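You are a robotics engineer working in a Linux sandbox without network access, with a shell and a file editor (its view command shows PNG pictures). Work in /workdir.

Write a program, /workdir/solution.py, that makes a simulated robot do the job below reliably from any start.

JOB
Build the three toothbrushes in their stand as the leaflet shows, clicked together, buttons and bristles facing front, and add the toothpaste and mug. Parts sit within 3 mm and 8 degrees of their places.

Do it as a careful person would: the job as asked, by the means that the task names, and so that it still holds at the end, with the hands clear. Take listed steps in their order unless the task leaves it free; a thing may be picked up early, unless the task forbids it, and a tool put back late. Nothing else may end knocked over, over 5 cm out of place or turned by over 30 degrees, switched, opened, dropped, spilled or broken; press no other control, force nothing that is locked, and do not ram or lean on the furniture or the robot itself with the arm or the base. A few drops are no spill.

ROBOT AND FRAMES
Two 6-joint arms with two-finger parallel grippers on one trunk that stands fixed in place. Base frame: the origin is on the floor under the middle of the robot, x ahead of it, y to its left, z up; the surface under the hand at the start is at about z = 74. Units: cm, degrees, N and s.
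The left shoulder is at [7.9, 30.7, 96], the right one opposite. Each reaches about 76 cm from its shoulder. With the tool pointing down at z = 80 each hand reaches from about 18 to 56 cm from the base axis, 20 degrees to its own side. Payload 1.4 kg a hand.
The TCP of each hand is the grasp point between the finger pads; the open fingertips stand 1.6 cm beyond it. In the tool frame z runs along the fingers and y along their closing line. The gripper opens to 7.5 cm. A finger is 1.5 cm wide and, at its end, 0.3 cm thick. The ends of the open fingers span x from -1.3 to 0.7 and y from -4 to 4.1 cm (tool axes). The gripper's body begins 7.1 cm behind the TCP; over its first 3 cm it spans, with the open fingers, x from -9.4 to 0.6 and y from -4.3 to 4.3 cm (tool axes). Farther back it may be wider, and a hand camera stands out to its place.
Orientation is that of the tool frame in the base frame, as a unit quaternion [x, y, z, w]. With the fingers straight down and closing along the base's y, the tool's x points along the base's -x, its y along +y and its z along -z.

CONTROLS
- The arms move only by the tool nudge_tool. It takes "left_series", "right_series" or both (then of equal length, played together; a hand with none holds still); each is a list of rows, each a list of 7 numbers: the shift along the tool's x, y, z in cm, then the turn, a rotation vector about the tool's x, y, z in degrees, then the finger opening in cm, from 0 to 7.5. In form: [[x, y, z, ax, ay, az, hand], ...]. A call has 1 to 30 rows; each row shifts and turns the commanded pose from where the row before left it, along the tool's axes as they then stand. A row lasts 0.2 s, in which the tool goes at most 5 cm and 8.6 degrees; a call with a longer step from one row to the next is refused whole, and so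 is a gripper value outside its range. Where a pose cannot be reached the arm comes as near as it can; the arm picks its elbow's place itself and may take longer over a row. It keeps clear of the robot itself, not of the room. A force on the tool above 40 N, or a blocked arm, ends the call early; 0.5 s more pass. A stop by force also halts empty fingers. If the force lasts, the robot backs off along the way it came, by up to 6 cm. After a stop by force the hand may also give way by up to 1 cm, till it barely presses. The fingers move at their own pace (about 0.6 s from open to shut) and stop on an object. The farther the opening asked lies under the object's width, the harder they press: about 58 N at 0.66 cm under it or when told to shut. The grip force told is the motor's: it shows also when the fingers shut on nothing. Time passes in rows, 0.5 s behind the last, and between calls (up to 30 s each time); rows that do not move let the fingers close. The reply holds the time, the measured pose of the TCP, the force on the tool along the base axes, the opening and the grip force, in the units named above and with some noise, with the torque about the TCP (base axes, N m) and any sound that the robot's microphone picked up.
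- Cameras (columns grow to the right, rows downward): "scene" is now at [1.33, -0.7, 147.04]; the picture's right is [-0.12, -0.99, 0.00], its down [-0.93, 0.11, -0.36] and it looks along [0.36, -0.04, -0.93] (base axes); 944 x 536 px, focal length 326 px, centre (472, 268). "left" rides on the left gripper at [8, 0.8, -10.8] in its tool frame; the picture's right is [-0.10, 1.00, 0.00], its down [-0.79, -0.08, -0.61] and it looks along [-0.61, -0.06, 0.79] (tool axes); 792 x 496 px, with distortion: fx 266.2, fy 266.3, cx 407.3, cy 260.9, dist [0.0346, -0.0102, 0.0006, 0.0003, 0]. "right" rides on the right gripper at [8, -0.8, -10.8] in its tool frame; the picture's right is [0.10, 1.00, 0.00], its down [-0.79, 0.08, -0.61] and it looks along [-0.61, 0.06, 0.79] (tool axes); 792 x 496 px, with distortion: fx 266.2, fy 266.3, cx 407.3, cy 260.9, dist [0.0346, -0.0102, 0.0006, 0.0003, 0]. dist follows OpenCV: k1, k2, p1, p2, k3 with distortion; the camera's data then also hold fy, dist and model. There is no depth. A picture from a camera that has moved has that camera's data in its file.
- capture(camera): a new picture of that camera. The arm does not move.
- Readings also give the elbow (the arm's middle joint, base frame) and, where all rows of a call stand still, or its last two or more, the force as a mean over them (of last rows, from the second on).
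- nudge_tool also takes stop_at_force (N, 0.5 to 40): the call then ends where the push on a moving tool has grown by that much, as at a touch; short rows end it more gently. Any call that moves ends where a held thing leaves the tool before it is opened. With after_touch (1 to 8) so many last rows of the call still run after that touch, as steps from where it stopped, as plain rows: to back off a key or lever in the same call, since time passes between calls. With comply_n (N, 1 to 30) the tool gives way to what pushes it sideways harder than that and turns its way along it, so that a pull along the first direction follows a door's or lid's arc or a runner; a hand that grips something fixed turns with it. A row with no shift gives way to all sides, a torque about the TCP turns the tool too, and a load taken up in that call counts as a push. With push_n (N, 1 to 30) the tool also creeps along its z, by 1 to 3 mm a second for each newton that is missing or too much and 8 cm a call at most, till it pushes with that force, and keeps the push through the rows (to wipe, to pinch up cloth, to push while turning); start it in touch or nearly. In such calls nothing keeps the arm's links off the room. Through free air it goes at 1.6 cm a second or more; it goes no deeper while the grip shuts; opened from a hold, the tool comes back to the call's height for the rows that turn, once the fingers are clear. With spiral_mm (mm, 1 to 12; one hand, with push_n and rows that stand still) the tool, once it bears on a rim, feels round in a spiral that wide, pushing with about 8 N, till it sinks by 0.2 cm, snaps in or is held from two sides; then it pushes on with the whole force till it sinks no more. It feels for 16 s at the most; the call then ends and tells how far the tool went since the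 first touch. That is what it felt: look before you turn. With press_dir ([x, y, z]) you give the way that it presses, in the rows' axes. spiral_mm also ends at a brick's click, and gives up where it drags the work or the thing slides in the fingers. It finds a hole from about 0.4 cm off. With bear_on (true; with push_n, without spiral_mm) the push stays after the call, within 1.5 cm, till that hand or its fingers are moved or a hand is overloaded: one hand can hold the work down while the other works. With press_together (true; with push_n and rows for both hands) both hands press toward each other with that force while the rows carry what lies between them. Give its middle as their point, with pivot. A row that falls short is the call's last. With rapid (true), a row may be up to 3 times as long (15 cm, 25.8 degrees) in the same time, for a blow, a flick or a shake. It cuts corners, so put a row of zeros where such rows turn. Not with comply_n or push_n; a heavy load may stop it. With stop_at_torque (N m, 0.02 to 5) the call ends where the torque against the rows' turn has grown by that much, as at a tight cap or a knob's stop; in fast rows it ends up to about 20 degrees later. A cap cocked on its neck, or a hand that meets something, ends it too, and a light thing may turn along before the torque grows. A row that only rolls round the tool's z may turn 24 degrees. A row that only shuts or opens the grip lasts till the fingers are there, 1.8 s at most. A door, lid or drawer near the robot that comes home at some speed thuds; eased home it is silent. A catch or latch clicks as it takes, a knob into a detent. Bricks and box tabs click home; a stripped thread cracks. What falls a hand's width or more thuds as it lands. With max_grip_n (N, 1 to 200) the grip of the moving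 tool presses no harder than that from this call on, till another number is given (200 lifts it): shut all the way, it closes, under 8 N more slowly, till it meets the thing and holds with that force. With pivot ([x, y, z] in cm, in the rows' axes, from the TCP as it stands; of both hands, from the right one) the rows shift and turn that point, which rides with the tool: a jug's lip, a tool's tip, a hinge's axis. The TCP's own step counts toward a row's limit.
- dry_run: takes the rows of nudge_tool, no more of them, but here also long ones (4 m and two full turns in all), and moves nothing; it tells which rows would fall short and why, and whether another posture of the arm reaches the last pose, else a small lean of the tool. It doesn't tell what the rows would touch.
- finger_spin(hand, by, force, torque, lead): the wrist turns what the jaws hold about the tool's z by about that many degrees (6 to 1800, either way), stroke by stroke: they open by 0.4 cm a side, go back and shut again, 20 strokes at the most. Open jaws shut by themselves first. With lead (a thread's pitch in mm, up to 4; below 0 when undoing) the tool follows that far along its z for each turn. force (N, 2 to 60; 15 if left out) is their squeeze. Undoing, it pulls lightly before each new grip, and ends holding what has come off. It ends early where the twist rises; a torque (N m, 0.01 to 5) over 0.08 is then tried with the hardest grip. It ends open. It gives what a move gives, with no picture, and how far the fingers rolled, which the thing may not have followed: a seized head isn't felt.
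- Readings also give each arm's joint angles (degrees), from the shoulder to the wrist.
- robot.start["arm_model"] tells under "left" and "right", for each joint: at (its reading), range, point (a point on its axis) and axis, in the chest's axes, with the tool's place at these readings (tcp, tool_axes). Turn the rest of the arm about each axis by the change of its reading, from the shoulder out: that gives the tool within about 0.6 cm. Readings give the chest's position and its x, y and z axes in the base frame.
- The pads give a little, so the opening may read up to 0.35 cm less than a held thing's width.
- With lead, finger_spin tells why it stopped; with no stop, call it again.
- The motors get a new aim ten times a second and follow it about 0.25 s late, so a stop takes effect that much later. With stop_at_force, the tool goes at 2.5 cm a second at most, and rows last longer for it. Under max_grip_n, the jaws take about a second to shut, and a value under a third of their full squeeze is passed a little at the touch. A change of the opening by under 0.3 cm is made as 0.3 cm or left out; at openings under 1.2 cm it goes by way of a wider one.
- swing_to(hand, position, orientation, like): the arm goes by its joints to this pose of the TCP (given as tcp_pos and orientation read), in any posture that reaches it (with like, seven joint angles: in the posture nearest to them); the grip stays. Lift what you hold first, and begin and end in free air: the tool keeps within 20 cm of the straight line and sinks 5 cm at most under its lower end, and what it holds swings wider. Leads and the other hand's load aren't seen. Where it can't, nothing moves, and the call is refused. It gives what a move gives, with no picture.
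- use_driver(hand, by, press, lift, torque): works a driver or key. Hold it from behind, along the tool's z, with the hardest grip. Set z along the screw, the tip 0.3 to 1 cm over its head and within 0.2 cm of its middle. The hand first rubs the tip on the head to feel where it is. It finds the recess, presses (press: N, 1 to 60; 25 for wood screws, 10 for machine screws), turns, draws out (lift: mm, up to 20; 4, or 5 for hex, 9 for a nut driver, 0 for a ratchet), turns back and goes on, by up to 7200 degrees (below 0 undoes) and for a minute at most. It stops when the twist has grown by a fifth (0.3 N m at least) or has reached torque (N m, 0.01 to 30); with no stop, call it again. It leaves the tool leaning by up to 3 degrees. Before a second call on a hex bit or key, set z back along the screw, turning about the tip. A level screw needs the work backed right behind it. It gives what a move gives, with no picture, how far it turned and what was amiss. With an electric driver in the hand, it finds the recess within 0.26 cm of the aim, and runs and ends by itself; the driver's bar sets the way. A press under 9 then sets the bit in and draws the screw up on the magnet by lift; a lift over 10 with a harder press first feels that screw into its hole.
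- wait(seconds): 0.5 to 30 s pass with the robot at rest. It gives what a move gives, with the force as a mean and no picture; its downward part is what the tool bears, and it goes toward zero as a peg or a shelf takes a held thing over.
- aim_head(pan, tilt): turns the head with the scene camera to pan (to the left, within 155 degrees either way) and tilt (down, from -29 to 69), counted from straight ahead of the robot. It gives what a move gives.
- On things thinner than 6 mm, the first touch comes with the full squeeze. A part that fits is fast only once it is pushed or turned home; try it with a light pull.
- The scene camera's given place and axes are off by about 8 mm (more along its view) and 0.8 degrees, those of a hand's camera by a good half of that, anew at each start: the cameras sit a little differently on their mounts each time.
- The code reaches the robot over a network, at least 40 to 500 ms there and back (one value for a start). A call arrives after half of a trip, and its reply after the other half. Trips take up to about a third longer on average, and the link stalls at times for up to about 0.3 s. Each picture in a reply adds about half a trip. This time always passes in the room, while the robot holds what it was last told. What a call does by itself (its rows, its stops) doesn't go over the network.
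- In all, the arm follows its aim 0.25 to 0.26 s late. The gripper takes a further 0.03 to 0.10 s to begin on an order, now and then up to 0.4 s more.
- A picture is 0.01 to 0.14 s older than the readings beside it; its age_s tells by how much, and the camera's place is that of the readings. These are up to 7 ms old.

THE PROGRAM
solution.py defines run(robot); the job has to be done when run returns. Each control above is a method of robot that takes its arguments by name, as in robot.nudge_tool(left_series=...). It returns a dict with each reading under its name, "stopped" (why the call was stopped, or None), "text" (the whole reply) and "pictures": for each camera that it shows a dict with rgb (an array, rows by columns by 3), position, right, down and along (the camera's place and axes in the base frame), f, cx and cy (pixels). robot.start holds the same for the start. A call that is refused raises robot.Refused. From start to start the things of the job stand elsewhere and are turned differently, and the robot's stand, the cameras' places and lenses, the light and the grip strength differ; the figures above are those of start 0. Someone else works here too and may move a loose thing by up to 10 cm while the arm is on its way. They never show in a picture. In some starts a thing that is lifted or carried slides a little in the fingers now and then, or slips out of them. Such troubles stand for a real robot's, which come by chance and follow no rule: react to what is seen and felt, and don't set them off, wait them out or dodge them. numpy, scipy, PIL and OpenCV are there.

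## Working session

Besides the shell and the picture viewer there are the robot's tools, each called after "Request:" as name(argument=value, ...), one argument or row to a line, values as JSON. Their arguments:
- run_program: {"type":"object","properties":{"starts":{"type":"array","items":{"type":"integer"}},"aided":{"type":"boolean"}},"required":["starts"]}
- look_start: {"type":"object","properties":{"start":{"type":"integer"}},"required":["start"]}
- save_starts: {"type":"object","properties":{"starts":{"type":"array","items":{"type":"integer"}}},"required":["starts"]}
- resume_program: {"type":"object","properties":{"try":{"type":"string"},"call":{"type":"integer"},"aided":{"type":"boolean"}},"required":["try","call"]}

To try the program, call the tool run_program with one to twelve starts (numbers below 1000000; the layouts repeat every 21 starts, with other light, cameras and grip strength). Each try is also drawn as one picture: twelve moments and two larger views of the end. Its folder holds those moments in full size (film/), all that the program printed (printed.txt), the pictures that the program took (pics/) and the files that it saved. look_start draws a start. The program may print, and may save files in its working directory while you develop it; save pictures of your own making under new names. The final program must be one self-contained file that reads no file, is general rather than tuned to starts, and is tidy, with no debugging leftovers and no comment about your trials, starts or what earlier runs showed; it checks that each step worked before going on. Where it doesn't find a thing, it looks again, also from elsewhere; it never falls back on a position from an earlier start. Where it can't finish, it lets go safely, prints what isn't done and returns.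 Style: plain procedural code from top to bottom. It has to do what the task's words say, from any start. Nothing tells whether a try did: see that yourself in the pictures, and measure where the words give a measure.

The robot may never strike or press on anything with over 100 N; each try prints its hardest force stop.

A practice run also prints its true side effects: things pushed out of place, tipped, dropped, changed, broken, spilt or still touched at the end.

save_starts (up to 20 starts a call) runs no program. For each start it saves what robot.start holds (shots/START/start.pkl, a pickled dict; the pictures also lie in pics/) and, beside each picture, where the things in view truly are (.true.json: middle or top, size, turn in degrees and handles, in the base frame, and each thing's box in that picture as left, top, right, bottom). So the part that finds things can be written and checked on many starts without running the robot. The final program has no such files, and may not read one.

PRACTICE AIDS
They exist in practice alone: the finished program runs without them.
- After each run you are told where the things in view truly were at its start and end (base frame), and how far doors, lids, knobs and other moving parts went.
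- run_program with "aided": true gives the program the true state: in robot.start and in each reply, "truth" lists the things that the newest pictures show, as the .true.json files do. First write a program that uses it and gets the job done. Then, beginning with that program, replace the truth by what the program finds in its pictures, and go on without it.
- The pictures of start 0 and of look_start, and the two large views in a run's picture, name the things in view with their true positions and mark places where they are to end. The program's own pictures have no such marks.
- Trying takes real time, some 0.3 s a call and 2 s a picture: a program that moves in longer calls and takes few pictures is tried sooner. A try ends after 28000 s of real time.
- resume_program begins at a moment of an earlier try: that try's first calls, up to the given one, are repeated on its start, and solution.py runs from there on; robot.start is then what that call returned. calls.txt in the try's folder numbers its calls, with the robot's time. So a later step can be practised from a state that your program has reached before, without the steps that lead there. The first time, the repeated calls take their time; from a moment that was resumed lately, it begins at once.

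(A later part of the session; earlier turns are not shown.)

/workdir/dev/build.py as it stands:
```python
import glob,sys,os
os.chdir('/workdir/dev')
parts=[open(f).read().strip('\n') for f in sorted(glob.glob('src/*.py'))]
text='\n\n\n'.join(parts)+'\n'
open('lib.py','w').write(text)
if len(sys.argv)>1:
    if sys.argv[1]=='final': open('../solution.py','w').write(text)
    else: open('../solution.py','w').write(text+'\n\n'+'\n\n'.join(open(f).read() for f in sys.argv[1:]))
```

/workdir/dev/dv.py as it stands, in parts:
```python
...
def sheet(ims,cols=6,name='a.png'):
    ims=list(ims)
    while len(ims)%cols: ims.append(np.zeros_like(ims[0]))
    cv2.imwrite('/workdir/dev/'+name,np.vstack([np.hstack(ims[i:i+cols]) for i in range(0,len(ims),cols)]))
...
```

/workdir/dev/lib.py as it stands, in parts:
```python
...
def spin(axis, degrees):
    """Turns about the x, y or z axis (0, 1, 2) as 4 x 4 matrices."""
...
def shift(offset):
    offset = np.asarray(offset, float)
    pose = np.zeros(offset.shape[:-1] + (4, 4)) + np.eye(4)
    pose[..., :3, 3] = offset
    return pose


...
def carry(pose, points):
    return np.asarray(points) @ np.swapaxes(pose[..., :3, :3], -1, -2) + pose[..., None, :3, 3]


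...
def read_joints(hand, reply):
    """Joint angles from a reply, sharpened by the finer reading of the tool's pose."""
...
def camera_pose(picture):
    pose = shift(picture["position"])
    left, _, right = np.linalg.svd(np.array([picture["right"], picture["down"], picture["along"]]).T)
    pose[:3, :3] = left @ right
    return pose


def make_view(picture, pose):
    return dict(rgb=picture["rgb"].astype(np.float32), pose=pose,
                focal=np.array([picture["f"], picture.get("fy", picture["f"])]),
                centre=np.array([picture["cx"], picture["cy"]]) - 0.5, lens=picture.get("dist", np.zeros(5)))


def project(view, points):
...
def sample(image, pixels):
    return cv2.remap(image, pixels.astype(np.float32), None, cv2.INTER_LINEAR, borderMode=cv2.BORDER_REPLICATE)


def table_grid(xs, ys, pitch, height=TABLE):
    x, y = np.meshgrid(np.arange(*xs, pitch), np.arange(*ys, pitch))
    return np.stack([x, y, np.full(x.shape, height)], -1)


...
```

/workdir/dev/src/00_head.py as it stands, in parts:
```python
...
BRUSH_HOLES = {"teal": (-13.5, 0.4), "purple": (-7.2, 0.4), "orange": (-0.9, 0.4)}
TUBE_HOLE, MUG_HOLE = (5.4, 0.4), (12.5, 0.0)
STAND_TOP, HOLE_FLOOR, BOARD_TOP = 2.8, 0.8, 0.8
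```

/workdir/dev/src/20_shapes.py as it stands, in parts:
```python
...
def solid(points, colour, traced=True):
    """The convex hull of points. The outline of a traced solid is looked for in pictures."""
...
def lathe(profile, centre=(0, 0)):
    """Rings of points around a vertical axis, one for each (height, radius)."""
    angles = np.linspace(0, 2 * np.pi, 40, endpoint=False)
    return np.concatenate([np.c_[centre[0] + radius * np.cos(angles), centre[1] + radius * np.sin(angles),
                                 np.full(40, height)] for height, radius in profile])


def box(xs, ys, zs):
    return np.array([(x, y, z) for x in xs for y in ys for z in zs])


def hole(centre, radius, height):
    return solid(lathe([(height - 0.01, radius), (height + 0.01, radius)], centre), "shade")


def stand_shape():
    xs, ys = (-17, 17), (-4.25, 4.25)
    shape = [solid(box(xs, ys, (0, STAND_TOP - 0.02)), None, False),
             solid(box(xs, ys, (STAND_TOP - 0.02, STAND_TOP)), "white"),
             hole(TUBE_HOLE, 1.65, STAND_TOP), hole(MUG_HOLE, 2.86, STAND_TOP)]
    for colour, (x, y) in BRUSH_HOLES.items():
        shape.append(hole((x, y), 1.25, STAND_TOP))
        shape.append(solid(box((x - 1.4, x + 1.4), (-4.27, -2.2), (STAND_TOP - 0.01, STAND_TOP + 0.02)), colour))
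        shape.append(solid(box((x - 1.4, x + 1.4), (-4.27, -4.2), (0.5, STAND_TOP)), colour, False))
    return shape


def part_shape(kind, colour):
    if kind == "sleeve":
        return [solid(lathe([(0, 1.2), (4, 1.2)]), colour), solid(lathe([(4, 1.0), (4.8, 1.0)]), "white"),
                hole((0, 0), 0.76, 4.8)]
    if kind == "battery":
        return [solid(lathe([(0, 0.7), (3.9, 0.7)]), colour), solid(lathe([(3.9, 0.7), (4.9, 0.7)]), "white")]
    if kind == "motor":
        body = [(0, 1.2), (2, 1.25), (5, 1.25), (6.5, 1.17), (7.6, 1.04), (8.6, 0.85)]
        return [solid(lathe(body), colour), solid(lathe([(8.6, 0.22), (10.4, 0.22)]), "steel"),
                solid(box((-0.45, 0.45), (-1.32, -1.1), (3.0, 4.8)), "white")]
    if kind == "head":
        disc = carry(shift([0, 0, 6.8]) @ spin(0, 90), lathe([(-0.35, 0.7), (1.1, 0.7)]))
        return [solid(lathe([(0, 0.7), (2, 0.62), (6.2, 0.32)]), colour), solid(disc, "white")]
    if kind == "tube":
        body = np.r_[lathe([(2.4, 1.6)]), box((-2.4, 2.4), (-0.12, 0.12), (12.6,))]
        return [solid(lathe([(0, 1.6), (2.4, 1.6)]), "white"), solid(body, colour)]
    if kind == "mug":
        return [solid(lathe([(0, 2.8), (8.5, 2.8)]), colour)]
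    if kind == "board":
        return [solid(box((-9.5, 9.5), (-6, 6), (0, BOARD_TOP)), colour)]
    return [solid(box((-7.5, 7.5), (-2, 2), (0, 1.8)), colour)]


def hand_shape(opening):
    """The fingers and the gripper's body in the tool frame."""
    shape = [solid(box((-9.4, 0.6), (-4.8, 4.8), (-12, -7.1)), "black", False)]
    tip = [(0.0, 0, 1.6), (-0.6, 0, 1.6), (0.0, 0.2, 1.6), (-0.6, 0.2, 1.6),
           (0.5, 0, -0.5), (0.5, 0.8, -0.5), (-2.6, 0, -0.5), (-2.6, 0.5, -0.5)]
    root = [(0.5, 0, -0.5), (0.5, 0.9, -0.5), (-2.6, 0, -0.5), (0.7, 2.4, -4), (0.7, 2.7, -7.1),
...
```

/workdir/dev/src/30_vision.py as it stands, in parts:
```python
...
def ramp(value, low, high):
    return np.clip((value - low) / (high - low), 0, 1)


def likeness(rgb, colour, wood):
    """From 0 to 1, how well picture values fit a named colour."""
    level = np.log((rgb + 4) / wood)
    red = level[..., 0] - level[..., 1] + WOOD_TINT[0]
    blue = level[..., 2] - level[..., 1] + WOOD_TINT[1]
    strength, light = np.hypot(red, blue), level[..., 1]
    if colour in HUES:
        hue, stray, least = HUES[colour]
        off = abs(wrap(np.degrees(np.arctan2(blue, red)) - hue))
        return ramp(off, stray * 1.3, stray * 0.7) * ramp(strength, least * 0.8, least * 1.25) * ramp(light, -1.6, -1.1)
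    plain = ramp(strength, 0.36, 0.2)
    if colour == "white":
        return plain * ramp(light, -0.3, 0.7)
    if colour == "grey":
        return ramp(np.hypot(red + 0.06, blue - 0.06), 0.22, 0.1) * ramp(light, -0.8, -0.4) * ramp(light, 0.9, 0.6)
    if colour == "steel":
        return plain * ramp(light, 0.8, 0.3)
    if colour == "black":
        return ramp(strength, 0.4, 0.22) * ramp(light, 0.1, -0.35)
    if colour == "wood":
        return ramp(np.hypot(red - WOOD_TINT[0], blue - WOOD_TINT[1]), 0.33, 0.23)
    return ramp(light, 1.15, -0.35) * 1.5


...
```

```bash
cd /workdir; python3 -c "
import json
t=json.load(open('shots/1/pics/000_scene.true.json'))
for x in t['things']: print(x)
"; cat dev/cal.py; cat dev/baf.py; cd dev; python3 t15.py
```

```text
{'name': 'toothbrush stand', 'centre': [47.0, 0.7, 75.4], 'size': [34.0, 8.5, 2.8], 'yaw': -103.0, 'tilt': 0, 'foot_top_z': [74.0, 76.8], 'box': [422, 231, 576, 311]}
{'name': 'battery sleeve', 'centre': [36.1, 22.1, 76.4], 'size': [2.4, 2.4, 4.8], 'yaw': -6.0, 'tilt': 0, 'foot_top_z': [74.0, 78.8], 'box': [388, 291, 402, 310]}
{'name': 'toothbrush battery', 'centre': [34.2, 1.4, 76.5], 'size': [1.4, 1.4, 5.0], 'yaw': -105.0, 'tilt': 0, 'foot_top_z': [74.0, 79.0], 'box': [487, 311, 494, 326]}
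{'name': 'battery sleeve', 'centre': [33.5, 38.8, 76.4], 'size': [2.4, 2.4, 4.8], 'yaw': 37.0, 'tilt': 0, 'foot_top_z': [74.0, 78.8], 'box': [306, 294, 324, 313]}
{'name': 'toothbrush battery', 'centre': [51.6, 26.9, 76.5], 'size': [1.4, 1.4, 5.0], 'yaw': -78.0, 'tilt': 0, 'foot_top_z': [74.0, 79.0], 'box': [384, 231, 394, 248]}
{'name': 'battery sleeve', 'centre': [49.7, 52.5, 76.4], 'size': [2.4, 2.4, 4.8], 'yaw': -126.0, 'tilt': 0, 'foot_top_z': [74.0, 78.8], 'box': [274, 227, 292, 246]}
{'name': 'toothbrush battery', 'centre': [54.0, 21.3, 76.5], 'size': [1.4, 1.4, 5.0], 'yaw': 13.0, 'tilt': 0, 'foot_top_z': [74.0, 79.0], 'box': [410, 225, 419, 242]}
{'name': 'toothpaste tube', 'centre': [57.8, 28.4, 80.3], 'size': [4.8, 3.2, 12.6], 'yaw': -147.0, 'tilt': 0, 'foot_top_z': [74.0, 86.6], 'box': [377, 183, 398, 229]}
{'name': 'tooth mug', 'centre': [56.6, 36.2, 78.2], 'size': [5.6, 5.6, 8.5], 'yaw': 174.0, 'tilt': 0, 'foot_top_z': [74.0, 82.5], 'box': [338, 194, 371, 234]}
{'name': 'motor unit', 'centre': [44.6, -30.3, 80.0], 'size': [2.5, 2.5, 10.4], 'yaw': -87.0, 'tilt': 0, 'foot_top_z': [74.8, 85.2], 'box': [632, 269, 659, 299]}
{'name': 'brush head', 'centre': [37.7, -37.2, 78.5], 'size': [1.4, 1.8, 7.5], 'yaw': -87.0, 'tilt': 0, 'foot_top_z': [74.8, 82.3], 'box': [671, 309, 696, 328]}
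{'name': 'motor unit', 'centre': [44.9, -36.8, 80.0], 'size': [2.5, 2.5, 10.4], 'yaw': -87.0, 'tilt': 0, 'foot_top_z': [74.8, 85.2], 'box': [662, 270, 692, 301]}
{'name': 'brush head', 'centre': [37.0, -24.2, 78.5], 'size': [1.4, 1.8, 7.5], 'yaw': -87.0, 'tilt': 0, 'foot_top_z': [74.8, 82.3], 'box': [609, 305, 627, 325]}
{'name': 'motor unit', 'centre': [44.2, -23.8, 80.0], 'size': [2.5, 2.5, 10.4], 'yaw': -87.0, 'tilt': 0, 'foot_top_z': [74.8, 85.2], 'box': [602, 267, 625, 297]}
{'name': 'brush head', 'centre': [37.4, -30.7, 78.5], 'size': [1.4, 1.8, 7.5], 'yaw': -87.0, 'tilt': 0, 'foot_top_z': [74.8, 82.3], 'box': [640, 307, 661, 327]}
{'name': 'peg board', 'centre': [41.1, -30.5, 75.3], 'size': [19.0, 12.0, 2.6], 'yaw': -87.0, 'tilt': 0, 'foot_top_z': [74.0, 76.6], 'box': [593, 284, 692, 339]}
from t3 import *
def true_pose(h,q,x):
    p,R=fk(h,q+x[:6]);Rb=Rot.from_rotvec([x[12],x[13],0],degrees=True).as_matrix()
    return BASE[h]+Rb@(p-BASE[h])+[0,0,x[14]],Rb@R
def getq(h,rd):
    p,R=pose(h,rd);q=ik(h,p,R,0);return joints(h,rd) if q is None else q
def campose(h,q,x,c):
    p,R=fk(h,q);mp=R.T@(c.p-p);mR=R.T@c.R;p,R=true_pose(h,q,x)
    return p+R@(mp+x[6:9]),R@Rot.from_rotvec(x[9:12],degrees=True).as_matrix()@mR
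def calib(s,h):
    O=[o for o in pickle.load(open('/workdir/dev/fits.pkl','rb')) if o['frac']>0.8 and len(o['idx'])>150 and (o['s'],o['h'])==(s,h)];P=model(G0)[0]
    for o in O:
        o['q']=getq(h,o['read']);f=lambda x:((proj(o['c'],x,P[o['idx']])-o['tgt'])*o['n']).sum(1)
        J=np.stack([(f(o['x']+1e-5*e)-f(o['x']))/1e-5 for e in np.eye(6)],1)
        C=np.linalg.inv(J.T@J)*0.6**2+np.diag([np.radians(.05)**2]*3+[.03**2]*3);o['W']=np.linalg.cholesky(np.linalg.inv(C)).T
    def res(x):
        rr=[]
        for o in O:
            sx,sy,yaw=o['stand'];cp,cR=campose(h,o['q'],x,o['c'])
            y=np.r_[Rot.from_matrix(cR.T@rz(yaw)).as_rotvec(),cR.T@(np.array([sx,sy,74])-cp)]
            if y[:3]@o['x'][:3]<0: y[:3]*=1-2*np.pi/np.linalg.norm(y[:3])
            rr.append(o['W']@(y-o['x']))
        return np.r_[np.ravel(rr),x[:6]/5,x[6:12]/.5,x[12:]/1]
    return least_squares(res,np.zeros(15),loss='soft_l1').x
def rect(c,o,ex,ez,xr,zr,ppc):
    X,Z=np.meshgrid(np.arange(xr[0],xr[1],1/ppc),np.arange(zr[1],zr[0],-1/ppc))
    im=cv2.remap(c.rgb[:,:,::-1],c.px(o+X[...,None]*ex+Z[...,None]*ez).astype(np.float32),None,cv2.INTER_CUBIC)
    g=im.copy()
    for x in range(int(np.ceil(xr[0])),int(xr[1])+1): cv2.line(g,(int((x-xr[0])*ppc),0),(int((x-xr[0])*ppc),9999),(255,0,0));cv2.putText(im,str(x),(int((x-xr[0])*ppc)+2,12),0,.4,(0,0,255))
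    for z in range(int(np.ceil(zr[0])),int(zr[1])+1): cv2.line(g,(0,int((zr[1]-z)*ppc)),(9999,int((zr[1]-z)*ppc)),(255,0,0));cv2.putText(im,str(z),(0,int((zr[1]-z)*ppc)-2),0,.4,(0,0,255))
    return cv2.addWeighted(im,.7,g,.3,0)
from dv import *
P=dict(xa=0.1,xb=-.5,t0=.2,y0=0,xf=.2,t1=.6,xk=-2.2,y1=0.0,t2=.4,yf=0.)
def mk(p,g):
    tip=[(p['xa'],p['y0'],1.6),(p['xb'],p['y0'],1.6),(p['xa'],p['t0'],1.6),(p['xb'],p['t0'],1.6),(p['xf'],p['yf'],-.6),(p['xf'],p['t1'],-.6),(p['xk'],p['y1'],-.6),(p['xk'],p['t2'],-.6)]
    root=[(p['xf'],0,-.6),(p['xf'],p['t1'],-.6),(p['xk'],p['y1'],-.6),(0.7,2.4,-4),(0.7,2.7,-7.1),(0.7,0.2,-7.1),(-9.4,0.2,-7.1),(-9.4,1.5,-7.1)]
    return [solid((np.array(a)+[0,g/2,0])*[1,s,1],'black',a is tip) for s in(1,-1) for a in(tip,root)]
V=[];C={}
def add(s,h,pic,rd,wood=None):
    T=links(h,read_joints(h,rd))[3];vw=make_view(pic,camera_pose(pic))
    vw['wood']=wood_colour(vw) if wood is None else wood
    if not np.isfinite(vw['wood']).all(): return
    C.setdefault((s,h),dict(M=inv(T)@vw['pose'],d=np.zeros(6)));vw['rgb']=pic['rgb'];vw['key']=(s,h);vw['g']=rd[h+'_grip_width'];V.append(vw);return vw['wood']
import warnings;warnings.simplefilter('ignore')
for s in range(21):
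    S=pickle.load(open(f'../shots/{s}/start.pkl','rb'))
    for h in SIDE: add(s,h,S['pictures'][h],S)
for d,sel in(('007_start10',(0,1,11,12,22,23,33,34)),('006_start10',(1,3,5,8))):
    for i,e in enumerate(pickle.load(open(f'../runs/{d}/log.pkl','rb'))):
        if i in sel and e['read'][e['cam']+'_grip_width']>1: add(10,e['cam'],e['pic'],e['read'],np.array([126,90,58.]))
keys=list(C);NP=len(P);N=NP+6*len(keys);P0=dict(P)
for vw0 in V:
    c=C[vw0['key']];vw=dict(vw0,rgb=vw0['rgb'].astype(np.float32),pose=c['M'])
    if not c['d'].any(): r=fit(vw,mk(P,vw['g']),np.eye(4),[.4,.4,.4,.01,.01,.01],1.3);c['d']=step_between(c['M'],inv(r['pose'])@c['M'])
for it,reach in enumerate((5,4,3,3,2,2,2,2)):
    H=np.zeros((N,N));g=np.zeros(N);st=[]
    for vw0 in V:
        c=C[vw0['key']];vw=dict(vw0,rgb=vw0['rgb'].astype(np.float32),pose=c['M']@motion(c['d']));S0=mk(P,vw['g']);ln=outline(vw,S0,np.eye(4),spacing=1.2);off,cl=find_edges(vw,ln,reach);n=ln['normals'];eye=vw['pose'][:3,3]
        row=np.zeros((len(n),N));a=NP+6*keys.index(vw['key']);row[:,a:a+6]=slopes(lambda d:(project(dict(vw,pose=c['M']@motion(d)),ln['points'])*n).sum(1),c['d'])[1]
        def soft(S):
            out=np.zeros(len(n))
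            for pc in set(ln['pieces']):
                m=np.flatnonzero(ln['pieces']==pc);E=S[pc]['edges'];f=S[pc]['sides']@[*eye,1]>0;E=E[f[:,0]!=f[:,1]];nn=unit(np.cross(E[:,0]-eye,E[:,1]-eye));nn*=np.sign(nn@(eye-S[pc]['middle']))[:,None]
                out[m]=-((ln['points'][m]-eye)@nn.T).max(1)*266/norm(ln['points'][m]-eye,axis=1)
            return out
        s0=soft(S0)
        for j,k in enumerate(P): row[:,j]=(soft(mk({**P,k:P[k]+.02},vw['g']))-s0)/.02
        w=ramp(cl,.1,.35)/(1+(off/(reach/3))**2)/.6**2;H+=row.T@(row*w[:,None]);g+=row.T@(w*off);st.append(np.median(abs(off)))
    pr=np.r_[np.full(NP,1/.3**2),np.tile([1/.35**2]*3+[1/.3**2]*3,len(keys))];cur=np.r_[[P[k]-P0[k] for k in P],np.ravel([C[k]['d'] for k in keys])]
    x=np.linalg.solve(H+np.diag(pr)+np.diag(np.r_[[100]*NP,[0]*(N-NP)]),g-pr*cur)
    for j,k in enumerate(P): P[k]+=x[j]
    for j,k in enumerate(keys): C[k]['d']=C[k]['d']+x[NP+6*j:NP+6*j+6]
    print(np.median(st).round(2),np.max(st).round(2),{k:round(float(v),2) for k,v in P.items()})
D=np.array([C[k]['d'] for k in keys]);print(len(D),D.mean(0),D.std(0),C[10,'left']['d'],C[10,'right']['d'])
for h in SIDE: M=[C[k]['M'] for k in keys if k[1]==h];m=M[0]@motion(np.mean([step_between(M[0],a) for a in M],0));print(h,step_between(np.eye(4),m).round(3).tolist())
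ims=[]
for vw0 in V[:8]+V[-10:]:
    c=C[vw0['key']];vw=dict(vw0,rgb=vw0['rgb'].astype(np.float32),pose=c['M']@motion(c['d']));r=fit(vw,mk(P,vw['g']),np.eye(4),[.001]*6);ims.append(draw(vw,[r],12,320,f"{r['share']:.2f}"))
sheet(ims)
0 sleeve pre 0.04 0.95 [ 0.463  0.36  -0.127  0.702  0.041 -1.919] | fingers 0.73 [ 0.233 -0.045 -0.546] | stand 0.95 197 [ 0.199 -0.318  0.128]
1 sleeve at 0.04 0.77 [ 0.654  0.39   0.022  0.289 -0.093 -3.371] | fingers 0.69 [ 0.121 -0.037 -0.725] | stand 0.94 168 [ 0.23  -0.441  0.168]
2 sleeve gripped 0.03 0.71 [ 0.595  0.502 -0.035 -0.309  0.787 -3.801] | fingers 0.51 [ 0.241  0.015 -0.952] | stand 0.94 173 [ 0.256 -0.394  0.171]
3 sleeve lifted 0.03 0.66 [ 0.488  0.049  0.252  1.468 -0.819 -1.671] | fingers 0.47 [ 0.261 -0.032 -0.995] | stand 0.93 239 [ 0.094 -0.496  0.082]
4 sleeve hover 0.03 0.59 [0.091 0.713 0.297 0.411 0.981 0.145] | fingers 0.58 [ 0.313 -0.006 -0.814] | stand 0.9 353 [ 0.358 -0.113  0.434]
11 batt pre 0.03 0.94 [-0.251 -0.137 -0.111 -0.396  0.534 -1.237] | fingers 0.77 [ 0.304  0.011 -0.567] | stand 0.73 223 [ 0.14  -0.137  0.031]
12 batt at 0.03 0.73 [-0.268 -0.367 -0.047 -0.191  0.41  -0.213] | fingers 0.66 [ 0.176 -0.003 -0.647] | stand 0.65 123 [ 0.286 -0.046  0.119]
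13 batt gripped 0.03 0.86 [-0.339 -0.263 -0.026 -0.623  0.566  1.143] | fingers 0.55 [-0.088 -0.089 -0.327] | stand 0.75 165 [ 0.222 -0.117  0.08 ]
14 batt lifted 0.03 0.92 [-0.166 -0.123 -0.076 -0.025  0.155 -0.804] | fingers 0.51 [-0.038 -0.036 -0.373] | stand 0.83 272 [ 0.054 -0.061  0.021]
15 batt hover 0.02 0.96 [-0.443 -0.381  0.346 -0.509 -0.114  0.959] | fingers 0.59 [ 0.118 -0.051 -0.362] | stand 0.79 288 [ 0.218 -0.242  0.428]
22 motor pre 0.05 0.8 [ 0.041  0.114 -0.394 -1.5   -0.35   1.236] | fingers 0.71 [0.252 0.065 0.007] | stand 0.81 220 [-0.121 -0.08   0.025]
23 motor at 0.05 0.54 [ 0.232  0.166 -0.127 -2.563 -1.011  1.15 ] | fingers 0.54 [ 0.227 -0.024 -0.136] | stand 0.78 213 [-0.064 -0.189 -0.035]
24 motor gripped 0.04 0.56 [ 0.18   0.106 -0.095 -1.668 -1.114  1.604] | fingers 0.52 [ 0.22   0.029 -0.513] | stand 0.74 201 [-0.127 -0.1   -0.059]
26 motor hover 0.04 0.78 [ 0.176 -0.2    0.332 -5.506 -0.372  2.085] | fingers 0.6 [ 0.172  0.049 -0.376] | stand 0.89 362 [ 0.163 -0.112  0.098]
33 head pre 0.04 0.62 [ 0.077  0.35  -0.389 -4.078 -0.924 -0.537] | fingers 0.54 [ 0.374  0.041 -0.257] | stand 0.79 170 [-0.187 -0.042 -0.091]
34 head at 0.03 0.7 [ 0.004  1.595 -0.969  0.507 -0.392 -0.472] | fingers 0.75 [ 0.266  0.01  -0.083] | stand 0.68 107 [-0.101  0.126 -0.102]
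35 head gripped 0.03 0.73 [ 0.051  0.998 -0.719  0.428 -0.159  1.996] | fingers 0.65 [-0.116  0.004  0.071] | stand 0.58 92 [-0.043  0.077 -0.177]
37 head hover 0.03 0.68 [-0.035  0.123  0.068 -0.57   0.543 -4.029] | fingers 0.69 [ 0.506 -0.05  -0.99 ] | stand 0.86 85 [ 0.163 -0.041  0.052]
```

View /workdir/dev/a.png

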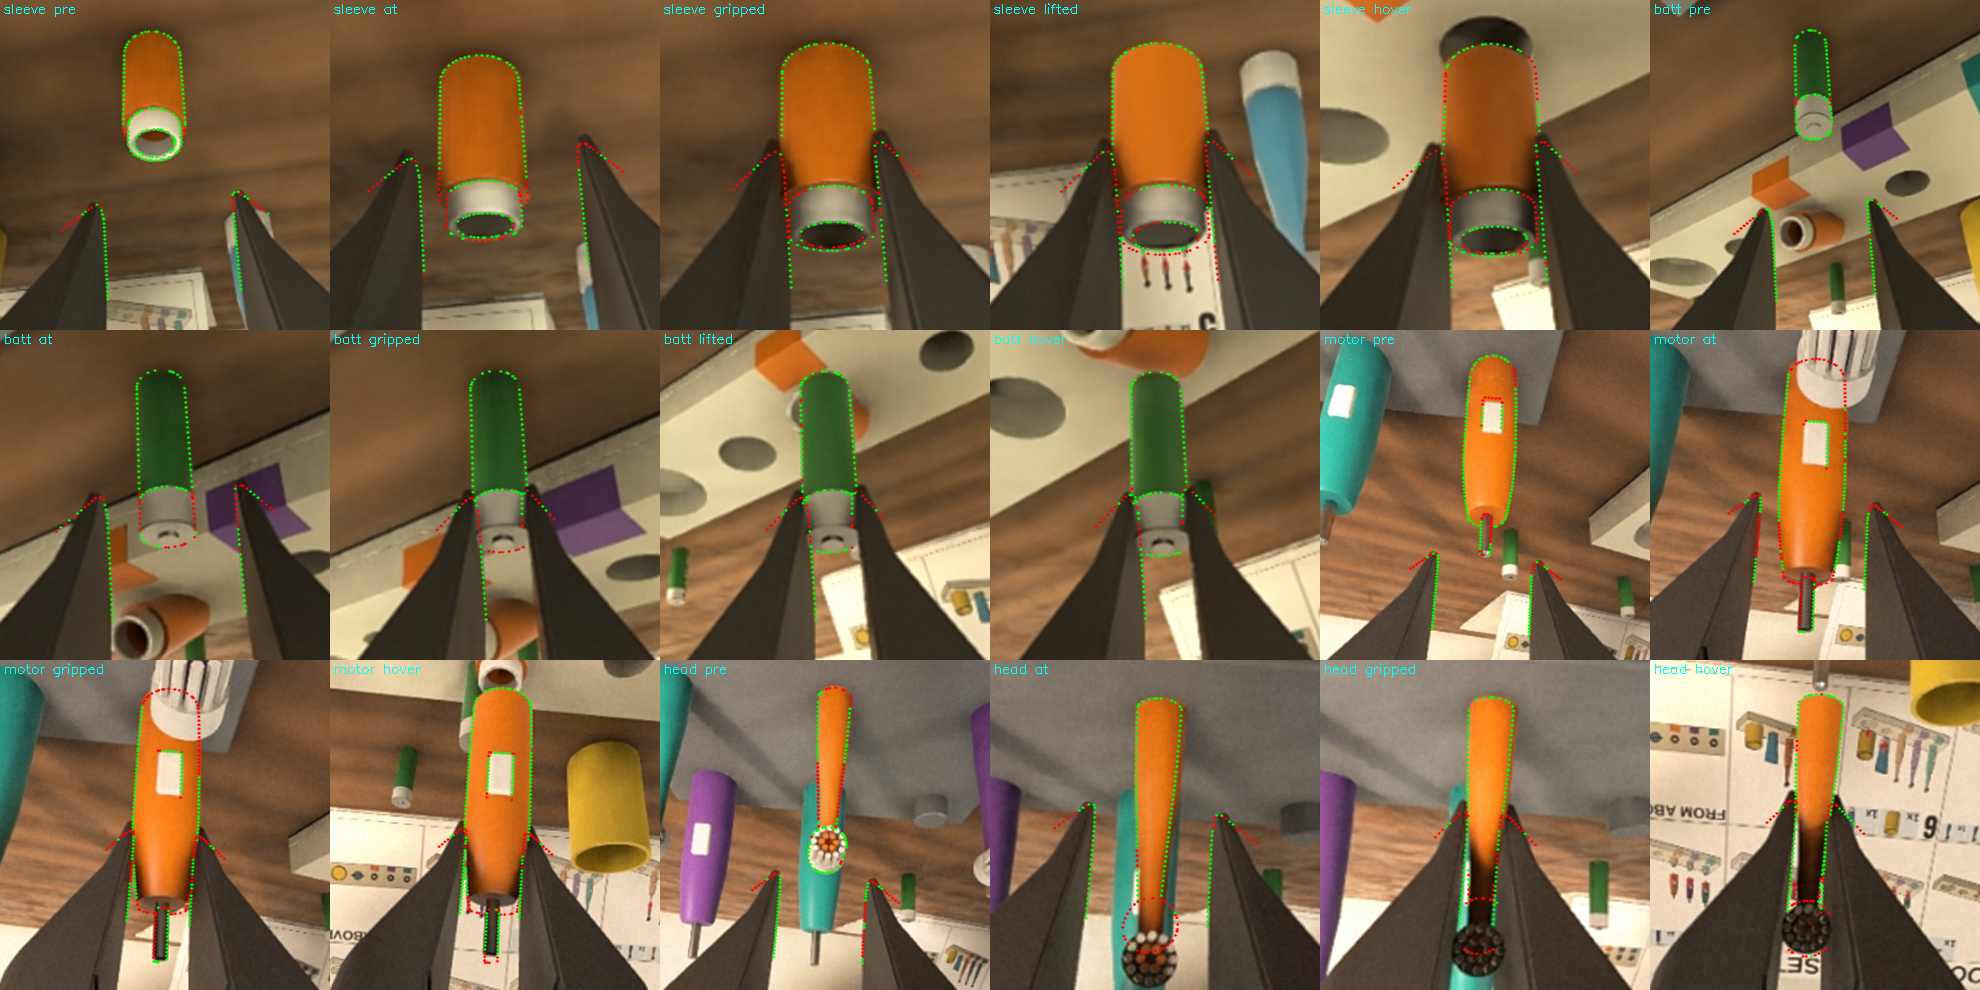

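```bash
cd /workdir; cat runs/007_start10/solution.py; cat dev/k.py
```

```text
import sys
sys.path.insert(0,'/workdir/dev')
from ex import *
def run(robot):
    e=Ex(robot,pickle.load(open('/workdir/dev/x10.pkl','rb')))
    U=np.array([0,0,1.]);H=np.array([51.4,0.9,74.8])
    try:
        e.to('right',[36,-22,96],50,10,0);e.to('right',[38,-14,90],50,25,0)
        for name,h,P,gz,gw,y0,y1,pit,z0,z1,F in (('sleeve','left',[51,26.5,74],3.8,4.5,-5,-33,25,2.0,0,15),('batt','left',[42.8,6.9,74],4.6,3.5,-30,-33,25,4.8,2.0,10),('motor','right',[47.1,-29.7,74.8],6.8,4.2,18,0,30,5.4,4,30),('head','right',[42.3,-38.1,74.8],3.8,3.5,18,0,40,14.4,12.6,20)):
            P=np.array(P);o='left' if h=='right' else 'right'
            if name=='motor': e.to('left',[36,22,96],-50,10,0);e.to('left',[40,16,90],-55,25,0);e.to('right',[38,-25,96],18,25,0)
            e.to(h,P+U*(gz+12),y0,pit,gw);e.to(h,P+U*(gz+5),y0,pit,it=2);e.cap(h,name+' pre',P)
            e.line(h,-3*U);e.to(h,P+U*gz,y0,pit,it=3);e.cap(h,name+' at',P)
            e.grip(h,0);e.cap(h,name+' gripped',P)
            e.line(h,3*U,0.5,'lift');e.line(h,9*U);e.cap(h,name+' lifted',P)
            e.to(h,H+U*(z0+gz+6),y1,pit);e.to(h,H+U*(z0+gz+0.8),y1,pit,it=4);e.cap(h,name+' hover',H);e.cap(o,name+' hover')
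            e.line(h,-(0.8+z0-z1+.3)*U,0.2,'down',stop_at_force=5);e.cap(h,name+' touch',H);e.cap(o,name+' touch')
            e.push(h,F,'spiral',spiral_mm=5);e.cap(h,name+' spiral',H);e.cap(o,name+' spiral')
            e.grip(h,gw);e.line(h,10*U);e.cap(o,name+' done',H)
    finally: e.save()
import numpy as np
from scipy.spatial.transform import Rotation as Rot
np.set_printoptions(precision=3,suppress=True,linewidth=220)
BASE={'left':np.array([6.,30,96]),'right':np.array([6.,-30,96])}
DOWN=np.diag([-1.,1,-1]);WRIST=np.array([-4.4,0,-16.63])
UP,FORE,BEND=26.4,np.hypot(24.5,6),np.degrees(np.arctan2(6,24.5))
def rx(a):
    c,s=np.cos(np.radians(a)),np.sin(np.radians(a));return np.array([[1,0,0],[0,c,-s],[0,s,c]])
def ry(a):
    c,s=np.cos(np.radians(a)),np.sin(np.radians(a));return np.array([[c,0,s],[0,1,0],[-s,0,c]])
def rz(a):
    c,s=np.cos(np.radians(a)),np.sin(np.radians(a));return np.array([[c,-s,0],[s,c,0],[0,0,1]])
def ori(yaw,pitch): return rz(yaw)@ry(-pitch)@DOWN
def fk(h,q):
    A=rz(q[0]);B=A@ry(q[1]);C=B@ry(q[2]-90);D=C@ry(q[3]-90)
    W=BASE[h]+A@[2,0,0]+B@[0,0,UP]+C@[24.5,0,6]+D@[0,0,-7.4]
    R=D@rx(q[4])@rz(q[5])@DOWN
    return W-R@WRIST,R
def ik(h,p,R,margin=2.0):
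    W=np.array(p)+R@WRIST-BASE[h]
    az=np.degrees(np.arctan2(W[1],W[0]));L=rz(-az)@R@DOWN
    z=-L[:,2];al=np.arctan2(z[0],-z[2]);ph=np.degrees(np.arcsin(z[1]))
    M=rx(-ph)@ry(np.degrees(al))@L;ro=np.degrees(np.arctan2(M[1,0],M[0,0]))
    r=np.hypot(W[0],W[1])-2-7.4*np.sin(al);zz=W[2]+7.4*np.cos(al);d=np.hypot(r,zz)
    c=(d*d-UP*UP-FORE*FORE)/(2*UP*FORE)
    if abs(c)>1: return None
    b=np.arccos(c);q2=np.degrees(np.arctan2(r,zz)-np.arctan2(FORE*np.sin(b),UP+FORE*np.cos(b)))
    q4=np.degrees(b)+BEND;q5=180-np.degrees(al)-q2-q4
    if abs(q5)>88-margin or abs(ro)>118-margin or abs(ph)>88-margin or q4<BEND+5*margin or q4>170 or q2>118-margin: return None
    return np.array([az,q2,q4,q5,ph,ro])
def joints(h,r):
    j=r[h+'_joint angles'];s=1 if h=='left' else -1
    return np.array([-s*j[0],j[1],j[3],j[4],s*(j[5]-90),s*j[6]])
def pose(h,r): return np.array(r[h+'_tcp_pos']),Rot.from_quat(r[h+'_orientation']).as_matrix()
def rows_between(poses,g):
    rows=[]
    for (p0,R0),(p1,R1) in zip(poses[:-1],poses[1:]):
        rows.append([float(x) for x in (*(R0.T@(p1-p0)),*Rot.from_matrix(R0.T@R1).as_rotvec(degrees=True),g)])
    return rows
def jpath(h,q0,q1,step=4.0,ang=7.5):
    n=1
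    while True:
        P=[fk(h,q0+(q1-q0)*i/n) for i in range(n+1)]
        rr=np.array(rows_between(P,0))
        if np.linalg.norm(rr[:,:3],axis=1).max()<step and np.linalg.norm(rr[:,3:6],axis=1).max()<ang: return P
        n+=1
if __name__=='__main__':
    import pickle
    d=pickle.load(open('/workdir/shots/1/start.pkl','rb'))
    for h in BASE:
        q=joints(h,d);print(q,fk(h,q)[0],pose(h,d)[0],ik(h,*pose(h,d)))
    for z in (78,86,95):
        print('z',z)
        for pitch in (-45,-30,-15,0,15,30,45,60,75,90):
            row=[]
            for yaw in (0,20,40,60,80,100,120,140,160):
                ok=[r for r in np.arange(10,85,0.5) if ik('left',[6+r,30,z],ori(yaw,pitch)) is not None]
                row.append(f'{min(ok):4.0f}-{max(ok):4.1f}' if ok else '    -    ')
            print(f'{pitch:4d}',' '.join(row))
```

```bash
cd /workdir/dev; cat > src/20_shapes.py.new <<'EOF'
EOF
rm src/20_shapes.py.new
python3 - <<'EOF'
import re
s=open('src/20_shapes.py').read()
a=s.index('def stand_shape')
s=s[:a]+'''def stand_shape():
    xs, ys = (-17, 17), (-4.25, 4.25)
    shape = [solid(box(xs, ys, (0, STAND_TOP - 0.02)), None, False),
             solid(box(xs, ys, (STAND_TOP - 0.02, STAND_TOP)), "white"),
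             hole(TUBE_HOLE, 1.66, STAND_TOP), hole(MUG_HOLE, 2.86, STAND_TOP)]
    for colour, (x, y) in BRUSH_HOLES.items():
        shape.append(hole((x, y), 1.26, STAND_TOP))
        shape.append(solid(box((x - 1.4, x + 1.4), (-4.27, -2.19), (STAND_TOP - 0.01, STAND_TOP + 0.02)), colour))
        shape.append(solid(box((x - 1.4, x + 1.4), (-4.27, -4.2), (0.5, STAND_TOP)), colour, False))
    return shape


def part_shape(kind, colour):
    if kind == "sleeve":
        return [solid(lathe([(0, 1.03), (0.17, 1.195), (4, 1.195)]), colour),
                solid(lathe([(4, 0.97), (4.76, 0.97)]), "white"), hole((0, 0), 0.745, 4.76)]
    if kind == "battery":
        return [solid(lathe([(0, 0.645), (0.05, 0.695), (3.85, 0.695)]), colour),
                solid(lathe([(3.85, 0.695), (4.86, 0.695)]), "white")]
    if kind == "motor":
        return [solid(lathe([(0, 1.24), (2.55, 1.256), (5.55, 1.21), (8.42, 0.873)]), colour),
                solid(lathe([(8.42, 0.232), (10.33, 0.232), (10.41, 0.15)]), "steel"),
                solid(box((-0.39, 0.39), (-1.32, -1.1), (3.32, 4.98)), "white")]
    if kind == "head":
        disc = carry(shift([0, 0, 6.78]) @ spin(0, 90), lathe([(-0.32, 0.635), (1.085, 0.635)]))
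        return [solid(lathe([(0, 0.686), (2.05, 0.608), (3.65, 0.442)]), colour),
                solid(lathe([(3.65, 0.442), (6.25, 0.293)]), colour), solid(disc, "white")]
    if kind == "tube":
        waist = lathe([(6.5, 1)]) * [1.78, 1.28, 1]
        body = np.r_[lathe([(2.45, 1.55)]), waist, box((-2.25, 2.25), (-0.12, 0.12), (12.55,))]
        return [solid(lathe([(0, 1.43), (0.17, 1.6), (2.45, 1.6)]), "white"), solid(body, colour)]
    if kind == "mug":
        return [solid(lathe([(0, 2.55), (0.25, 2.8), (8.49, 2.8)]), colour)]
    if kind == "board":
        return [solid(box((-9.35, 9.35), (-5.92, 5.92), (0, BOARD_TOP)), colour)]
    return [solid(box((-7.5, 7.5), (-2, 2), (0, 1.8)), colour)]


def hand_shape(opening):
    """The fingers and the gripper's body in the tool frame."""
    shape = [solid(box((-9.4, 0.6), (-4.8, 4.8), (-12, -7.1)), "black", False)]
    joint = [(0.53, 0, -0.6), (0.53, 0.56, -0.6), (-2.5, 0, -0.6), (-2.5, 0.36, -0.6)]
    tip = np.r_[box((0.35, -0.79), (0, 0.31), (1.6,)), joint]
    root = np.r_[joint, [(0.7, 2.4, -4), (0.7, 2.7, -7.1), (0.7, 0.2, -7.1), (-9.4, 0.2, -7.1), (-9.4, 1.5, -7.1)]]
    for side in (1, -1):
        shape.append(solid((tip + [0, opening / 2, 0]) * [1, side, 1], "black"))
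        shape.append(solid((root + [0, opening / 2, 0]) * [1, side, 1], "black", False))
    return shape
'''
open('src/20_shapes.py','w').write(s)
s=open('src/30_vision.py').read()
s=s.replace('ramp(strength, 0.4, 0.22) * ramp(light, 0.1, -0.35)','ramp(strength, 0.4, 0.22) * ramp(light, 0.5, -0.1)')
open('src/30_vision.py','w').write(s)
s=open('src/00_head.py').read()
s=s.replace('BOARD_TOP = 2.8, 0.8, 0.8','BOARD_TOP = 2.8, 0.8, 0.77')
open('src/00_head.py','w').write(s)
EOF
python3 build.py; python3 t15.py; python3 - <<'EOF'
import pickle,sys
sys.path.insert(0,'/workdir/dev')
from dv import *
for d in ('009_start14','009_start57','008_start33'):
    L=pickle.load(open(f'/workdir/runs/{d}/log.pkl','rb'))
    for e in L:
        if e['tag'] in('go',): print(d,e['h'],e['qc'].round(0),e['qc']-read_joints(e['h'],e['read']),e['read'][e['h']+'_wrist_force'])
print(L[-1]['read']['text'])
EOF
```

```text
0 sleeve pre 0.04 0.94 [0.318 0.096 0.13  0.31  0.397 0.739] | fingers 0.96 [ 0.058 -0.026 -0.753] | stand 0.94 198 [ 0.199 -0.32   0.125]
1 sleeve at 0.04 0.83 [ 0.48   0.078  0.185 -0.044  0.148  1.762] | fingers 0.85 [ 0.074 -0.019 -0.815] | stand 0.94 169 [ 0.225 -0.439  0.171]
2 sleeve gripped 0.04 0.69 [ 0.435  0.161  0.15  -0.514  0.837  1.715] | fingers 0.71 [ 0.154  0.026 -1.   ] | stand 0.93 172 [ 0.251 -0.396  0.171]
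3 sleeve lifted 0.03 0.61 [ 0.359 -0.257  0.388  0.27  -1.424 -2.774] | fingers 0.68 [ 0.182 -0.02  -0.868] | stand 0.93 239 [ 0.083 -0.498  0.082]
4 sleeve hover 0.03 0.56 [-0.014  0.33   0.492 -0.072  0.292 -1.415] | fingers 0.69 [ 0.206  0.002 -0.89 ] | stand 0.9 361 [ 0.352 -0.112  0.438]
11 batt pre 0.03 0.93 [-0.168 -0.067 -0.017  0.079 -0.079 -0.582] | fingers 0.99 [ 0.109  0.018 -0.771] | stand 0.74 228 [ 0.134 -0.137  0.03 ]
12 batt at 0.04 0.74 [-0.153 -0.258  0.043  0.563 -0.389 -2.003] | fingers 0.87 [ 0.077 -0.005 -0.728] | stand 0.65 129 [ 0.29  -0.047  0.118]
13 batt gripped 0.03 0.88 [-0.225 -0.153  0.061  0.152 -0.173  0.607] | fingers 0.69 [ 0.197  0.002 -0.923] | stand 0.75 167 [ 0.218 -0.118  0.08 ]
14 batt lifted 0.03 0.94 [-0.055 -0.015  0.015  0.684 -0.537  1.035] | fingers 0.71 [ 0.212  0.051 -0.938] | stand 0.83 268 [ 0.052 -0.06   0.018]
15 batt hover 0.03 1.0 [-0.339 -0.285  0.427  0.207 -0.927 -0.055] | fingers 0.73 [ 0.076  0.001 -0.746] | stand 0.79 288 [ 0.208 -0.242  0.441]
22 motor pre 0.04 0.85 [ 0.043 -0.042 -0.04  -0.311 -0.285  0.097] | fingers 0.96 [ 0.064  0.06  -0.21 ] | stand 0.8 220 [-0.118 -0.078  0.022]
23 motor at 0.04 0.74 [ 0.186 -0.105 -0.039 -0.202 -0.454  0.951] | fingers 0.79 [ 0.081 -0.017 -0.28 ] | stand 0.78 214 [-0.058 -0.185 -0.039]
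24 motor gripped 0.04 0.69 [ 0.146 -0.163 -0.044 -0.225 -0.61   0.376] | fingers 0.65 [ 0.215  0.019 -0.609] | stand 0.74 201 [-0.13  -0.104 -0.054]
26 motor hover 0.04 0.85 [0.151 0.08  0.163 0.259 0.021 0.628] | fingers 0.68 [ 0.11   0.043 -0.353] | stand 0.89 364 [ 0.163 -0.112  0.097]
33 head pre 0.04 0.8 [ 0.069 -0.042 -0.075 -1.392 -0.412 -1.718] | fingers 0.99 [ 0.153  0.023 -0.285] | stand 0.78 168 [-0.194 -0.053 -0.086]
34 head at 0.03 0.74 [ 0.033  0.493 -0.356 -1.024 -0.337 -4.727] | fingers 1.0 [ 0.081  0.009 -0.321] | stand 0.68 107 [-0.092  0.144 -0.106]
35 head gripped 0.03 0.65 [ 0.048  0.83  -0.627 -0.013  0.372  0.331] | fingers 0.72 [ 0.165 -0.005 -0.304] | stand 0.56 88 [-0.003  0.121 -0.179]
37 head hover 0.03 0.65 [-0.021 -0.079  0.185  0.092  0.425  2.136] | fingers 0.78 [ 0.457 -0.051 -0.963] | stand 0.87 83 [ 0.071 -0.031  0.086]
009_start14 right [-7. 23. 83. 59.  2.  7.] [-0.2  -0.14 -0.74  0.26  0.96 -0.04] [-2.8, -0.1, -1.2]
009_start14 right [-17.  32.  87.  17.   5.   5.] [-0.13  0.56 -0.88 -0.    0.56 -0.8 ] [-0.4, -1.0, -0.1]
009_start14 right [-18.   8.  95.  67.   3.  18.] [-0.41  0.02 -0.83  0.12  0.61 -0.15] [-1.1, -0.6, -1.0]
009_start14 right [-18.  15.  88.  57.  -1.  -2.] [-0.39  0.8  -1.87  0.09  0.51 -0.32] [1.7, -0.6, 1.8]
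009_start14 right [-18.  34. 102.  34.  -0.  -1.] [-0.11  0.2  -1.02  0.21  0.78 -0.46] [-0.9, 0.7, 0.5]
009_start14 right [-18.  15.  88.  57.  -1.  -2.] [-0.36  0.72 -2.09  0.23  0.75 -0.25] [-1.1, 0.0, -2.1]
009_start14 right [-12.  25.  88.  11.  -3.  -2.] [-0.06  0.85 -2.23  0.34  0.04 -0.47] [1.8, -0.4, 1.0]
009_start14 right [-12.  45.  93.  -4.  -2.  -2.] [ 0.04  0.44 -1.64  0.61  0.44 -0.85] [2.6, 0.2, 0.2]
009_start14 right [-12.  25.  88.  11.  -3.  -2.] [-0.39  0.2  -2.32  0.82  0.55 -0.5 ] [3.2, -1.2, -0.1]
009_start14 right [-24.   8. 101.  38.  24.  31.] [-0.44  0.43 -1.11  0.04  1.08 -0.24] [1.3, -0.5, 0.6]
009_start14 right [-21.  28. 115.  12.  17.  32.] [ 0.39  0.78 -1.36 -0.06  0.23 -0.51] [0.1, -0.8, -0.3]
009_start14 right [-24.   8. 101.  38.  24.  31.] [-0.82  0.76 -2.02  0.11  1.39 -0.54] [-0.4, -0.5, -2.0]
009_start57 right [-7. 23. 83. 59.  2.  7.] [-0.31 -0.83  0.53 -0.66  1.2   0.1 ] [-0.6, -0.6, 0.0]
009_start57 right [-17.  32.  87.  17.   5.   5.] [-0.38  0.58 -1.09 -0.15  0.58 -0.85] [0.4, 0.3, -0.1]
009_start57 right [-18.   8.  95.  67.   3.  18.] [-0.44 -0.32 -0.85 -0.06  0.82  0.12] [1.7, -0.6, 0.6]
009_start57 right [-18.  15.  88.  57.  -1.  -2.] [-0.67  0.48 -1.33 -0.23  0.72 -0.21] [-0.1, 0.3, -0.1]
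009_start57 right [-18.  34. 102.  34.  -0.  -1.] [-0.25  0.46 -1.74  0.67  1.   -0.56] [-1.8, 1.5, 0.3]
009_start57 right [-18.  15.  88.  57.  -1.  -2.] [-0.48  0.17 -1.93  0.44  0.94 -0.26] [-1.2, 0.6, -1.5]
009_start57 right [-12.  25.  88.  11.  -3.  -2.] [-0.4   0.76 -1.93  0.14  0.37 -0.24] [-3.1, 0.5, 0.1]
009_start57 right [-12.  45.  93.  -4.  -2.  -2.] [-0.08  0.52 -2.21  0.91  0.42 -1.07] [0.7, 0.9, 0.7]
009_start57 right [-12.  25.  88.  11.  -3.  -2.] [-0.47 -0.23 -1.63  0.24  0.55 -0.58] [-0.8, 0.2, -0.6]
009_start57 right [-24.   8. 101.  38.  24.  31.] [-0.5  -0.14 -0.55 -0.69  1.23 -0.47] [1.9, -1.1, 0.9]
009_start57 right [-21.  28. 115.  12.  17.  32.] [ 0.14  0.49 -1.18 -0.21  0.81 -0.63] [-1.3, -0.5, 0.8]
009_start57 right [-24.   8. 101.  38.  24.  31.] [-0.52 -0.08 -0.63 -0.88  0.88 -0.92] [1.3, -0.6, 0.0]
008_start33 right [-7. 23. 83. 59.  2.  7.] [-0.19  0.27  0.25 -0.27  0.45  0.16] [-2.2, 1.2, -0.6]
t: 42.0
left_tcp_pos: [35.02, 18.34, 96.42]
left_orientation: [0.001, 1.0, 0.002, 0.002]
left_wrist_force: [0.2, 0.0, -0.4]
left_torque: [0.0, -0.02, -0.03]
left_grip_width: 7.5
left_grip_force: 0.0
left_joint angles: [19.3, 18.0, 0.0, 87.2, 74.7, 90.2, 19.2]
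left_elbow: [15.61, 26.59, 121.1]
right_tcp_pos: [43.58, -33.09, 93.09]
right_orientation: [-0.031, 0.995, 0.022, 0.091]
right_wrist_force: [0.9, -0.8, 0.1]
right_torque: [-0.02, 0.0, 0.0]
right_grip_width: 0.0
right_grip_force: 44.0
right_joint angles: [-5.4, 23.9, 0.0, 85.8, 60.2, 86.2, -8.6]
right_elbow: [18.7, -31.2, 120.1]
right joints allow a turn about the tool's z of: [130.0, -110.0]
chest position: [-0.0, 0.01, 96.01]
chest axes: [[1.0, 0.0, 0.0], [0.0, 1.0, 0.0], [0.0, 0.0, 1.0]]
head pan, tilt: [12.0, 50.9]
```

```bash
cd /workdir/dev; cat > t17.py <<'EOF'
from dv import *
ims=[]
for s in range(21):
    S=pickle.load(open(f'../shots/{s}/start.pkl','rb'));p=S['pictures']['scene'];v=make_view(p,camera_pose(p))
    g=table_grid((10,110),(-80,80),0.35)
    im=sample(v['rgb'],project(v,g)).transpose(1,0,2)[::-1,::-1].astype(np.uint8)[:,:,::-1].copy()
    cv2.putText(im,str(s),(3,15),0,.6,(255,255,0),2);ims.append(im)
sheet(ims[:20],4)
EOF
python3 t17.py
```

```text
(no output)
```

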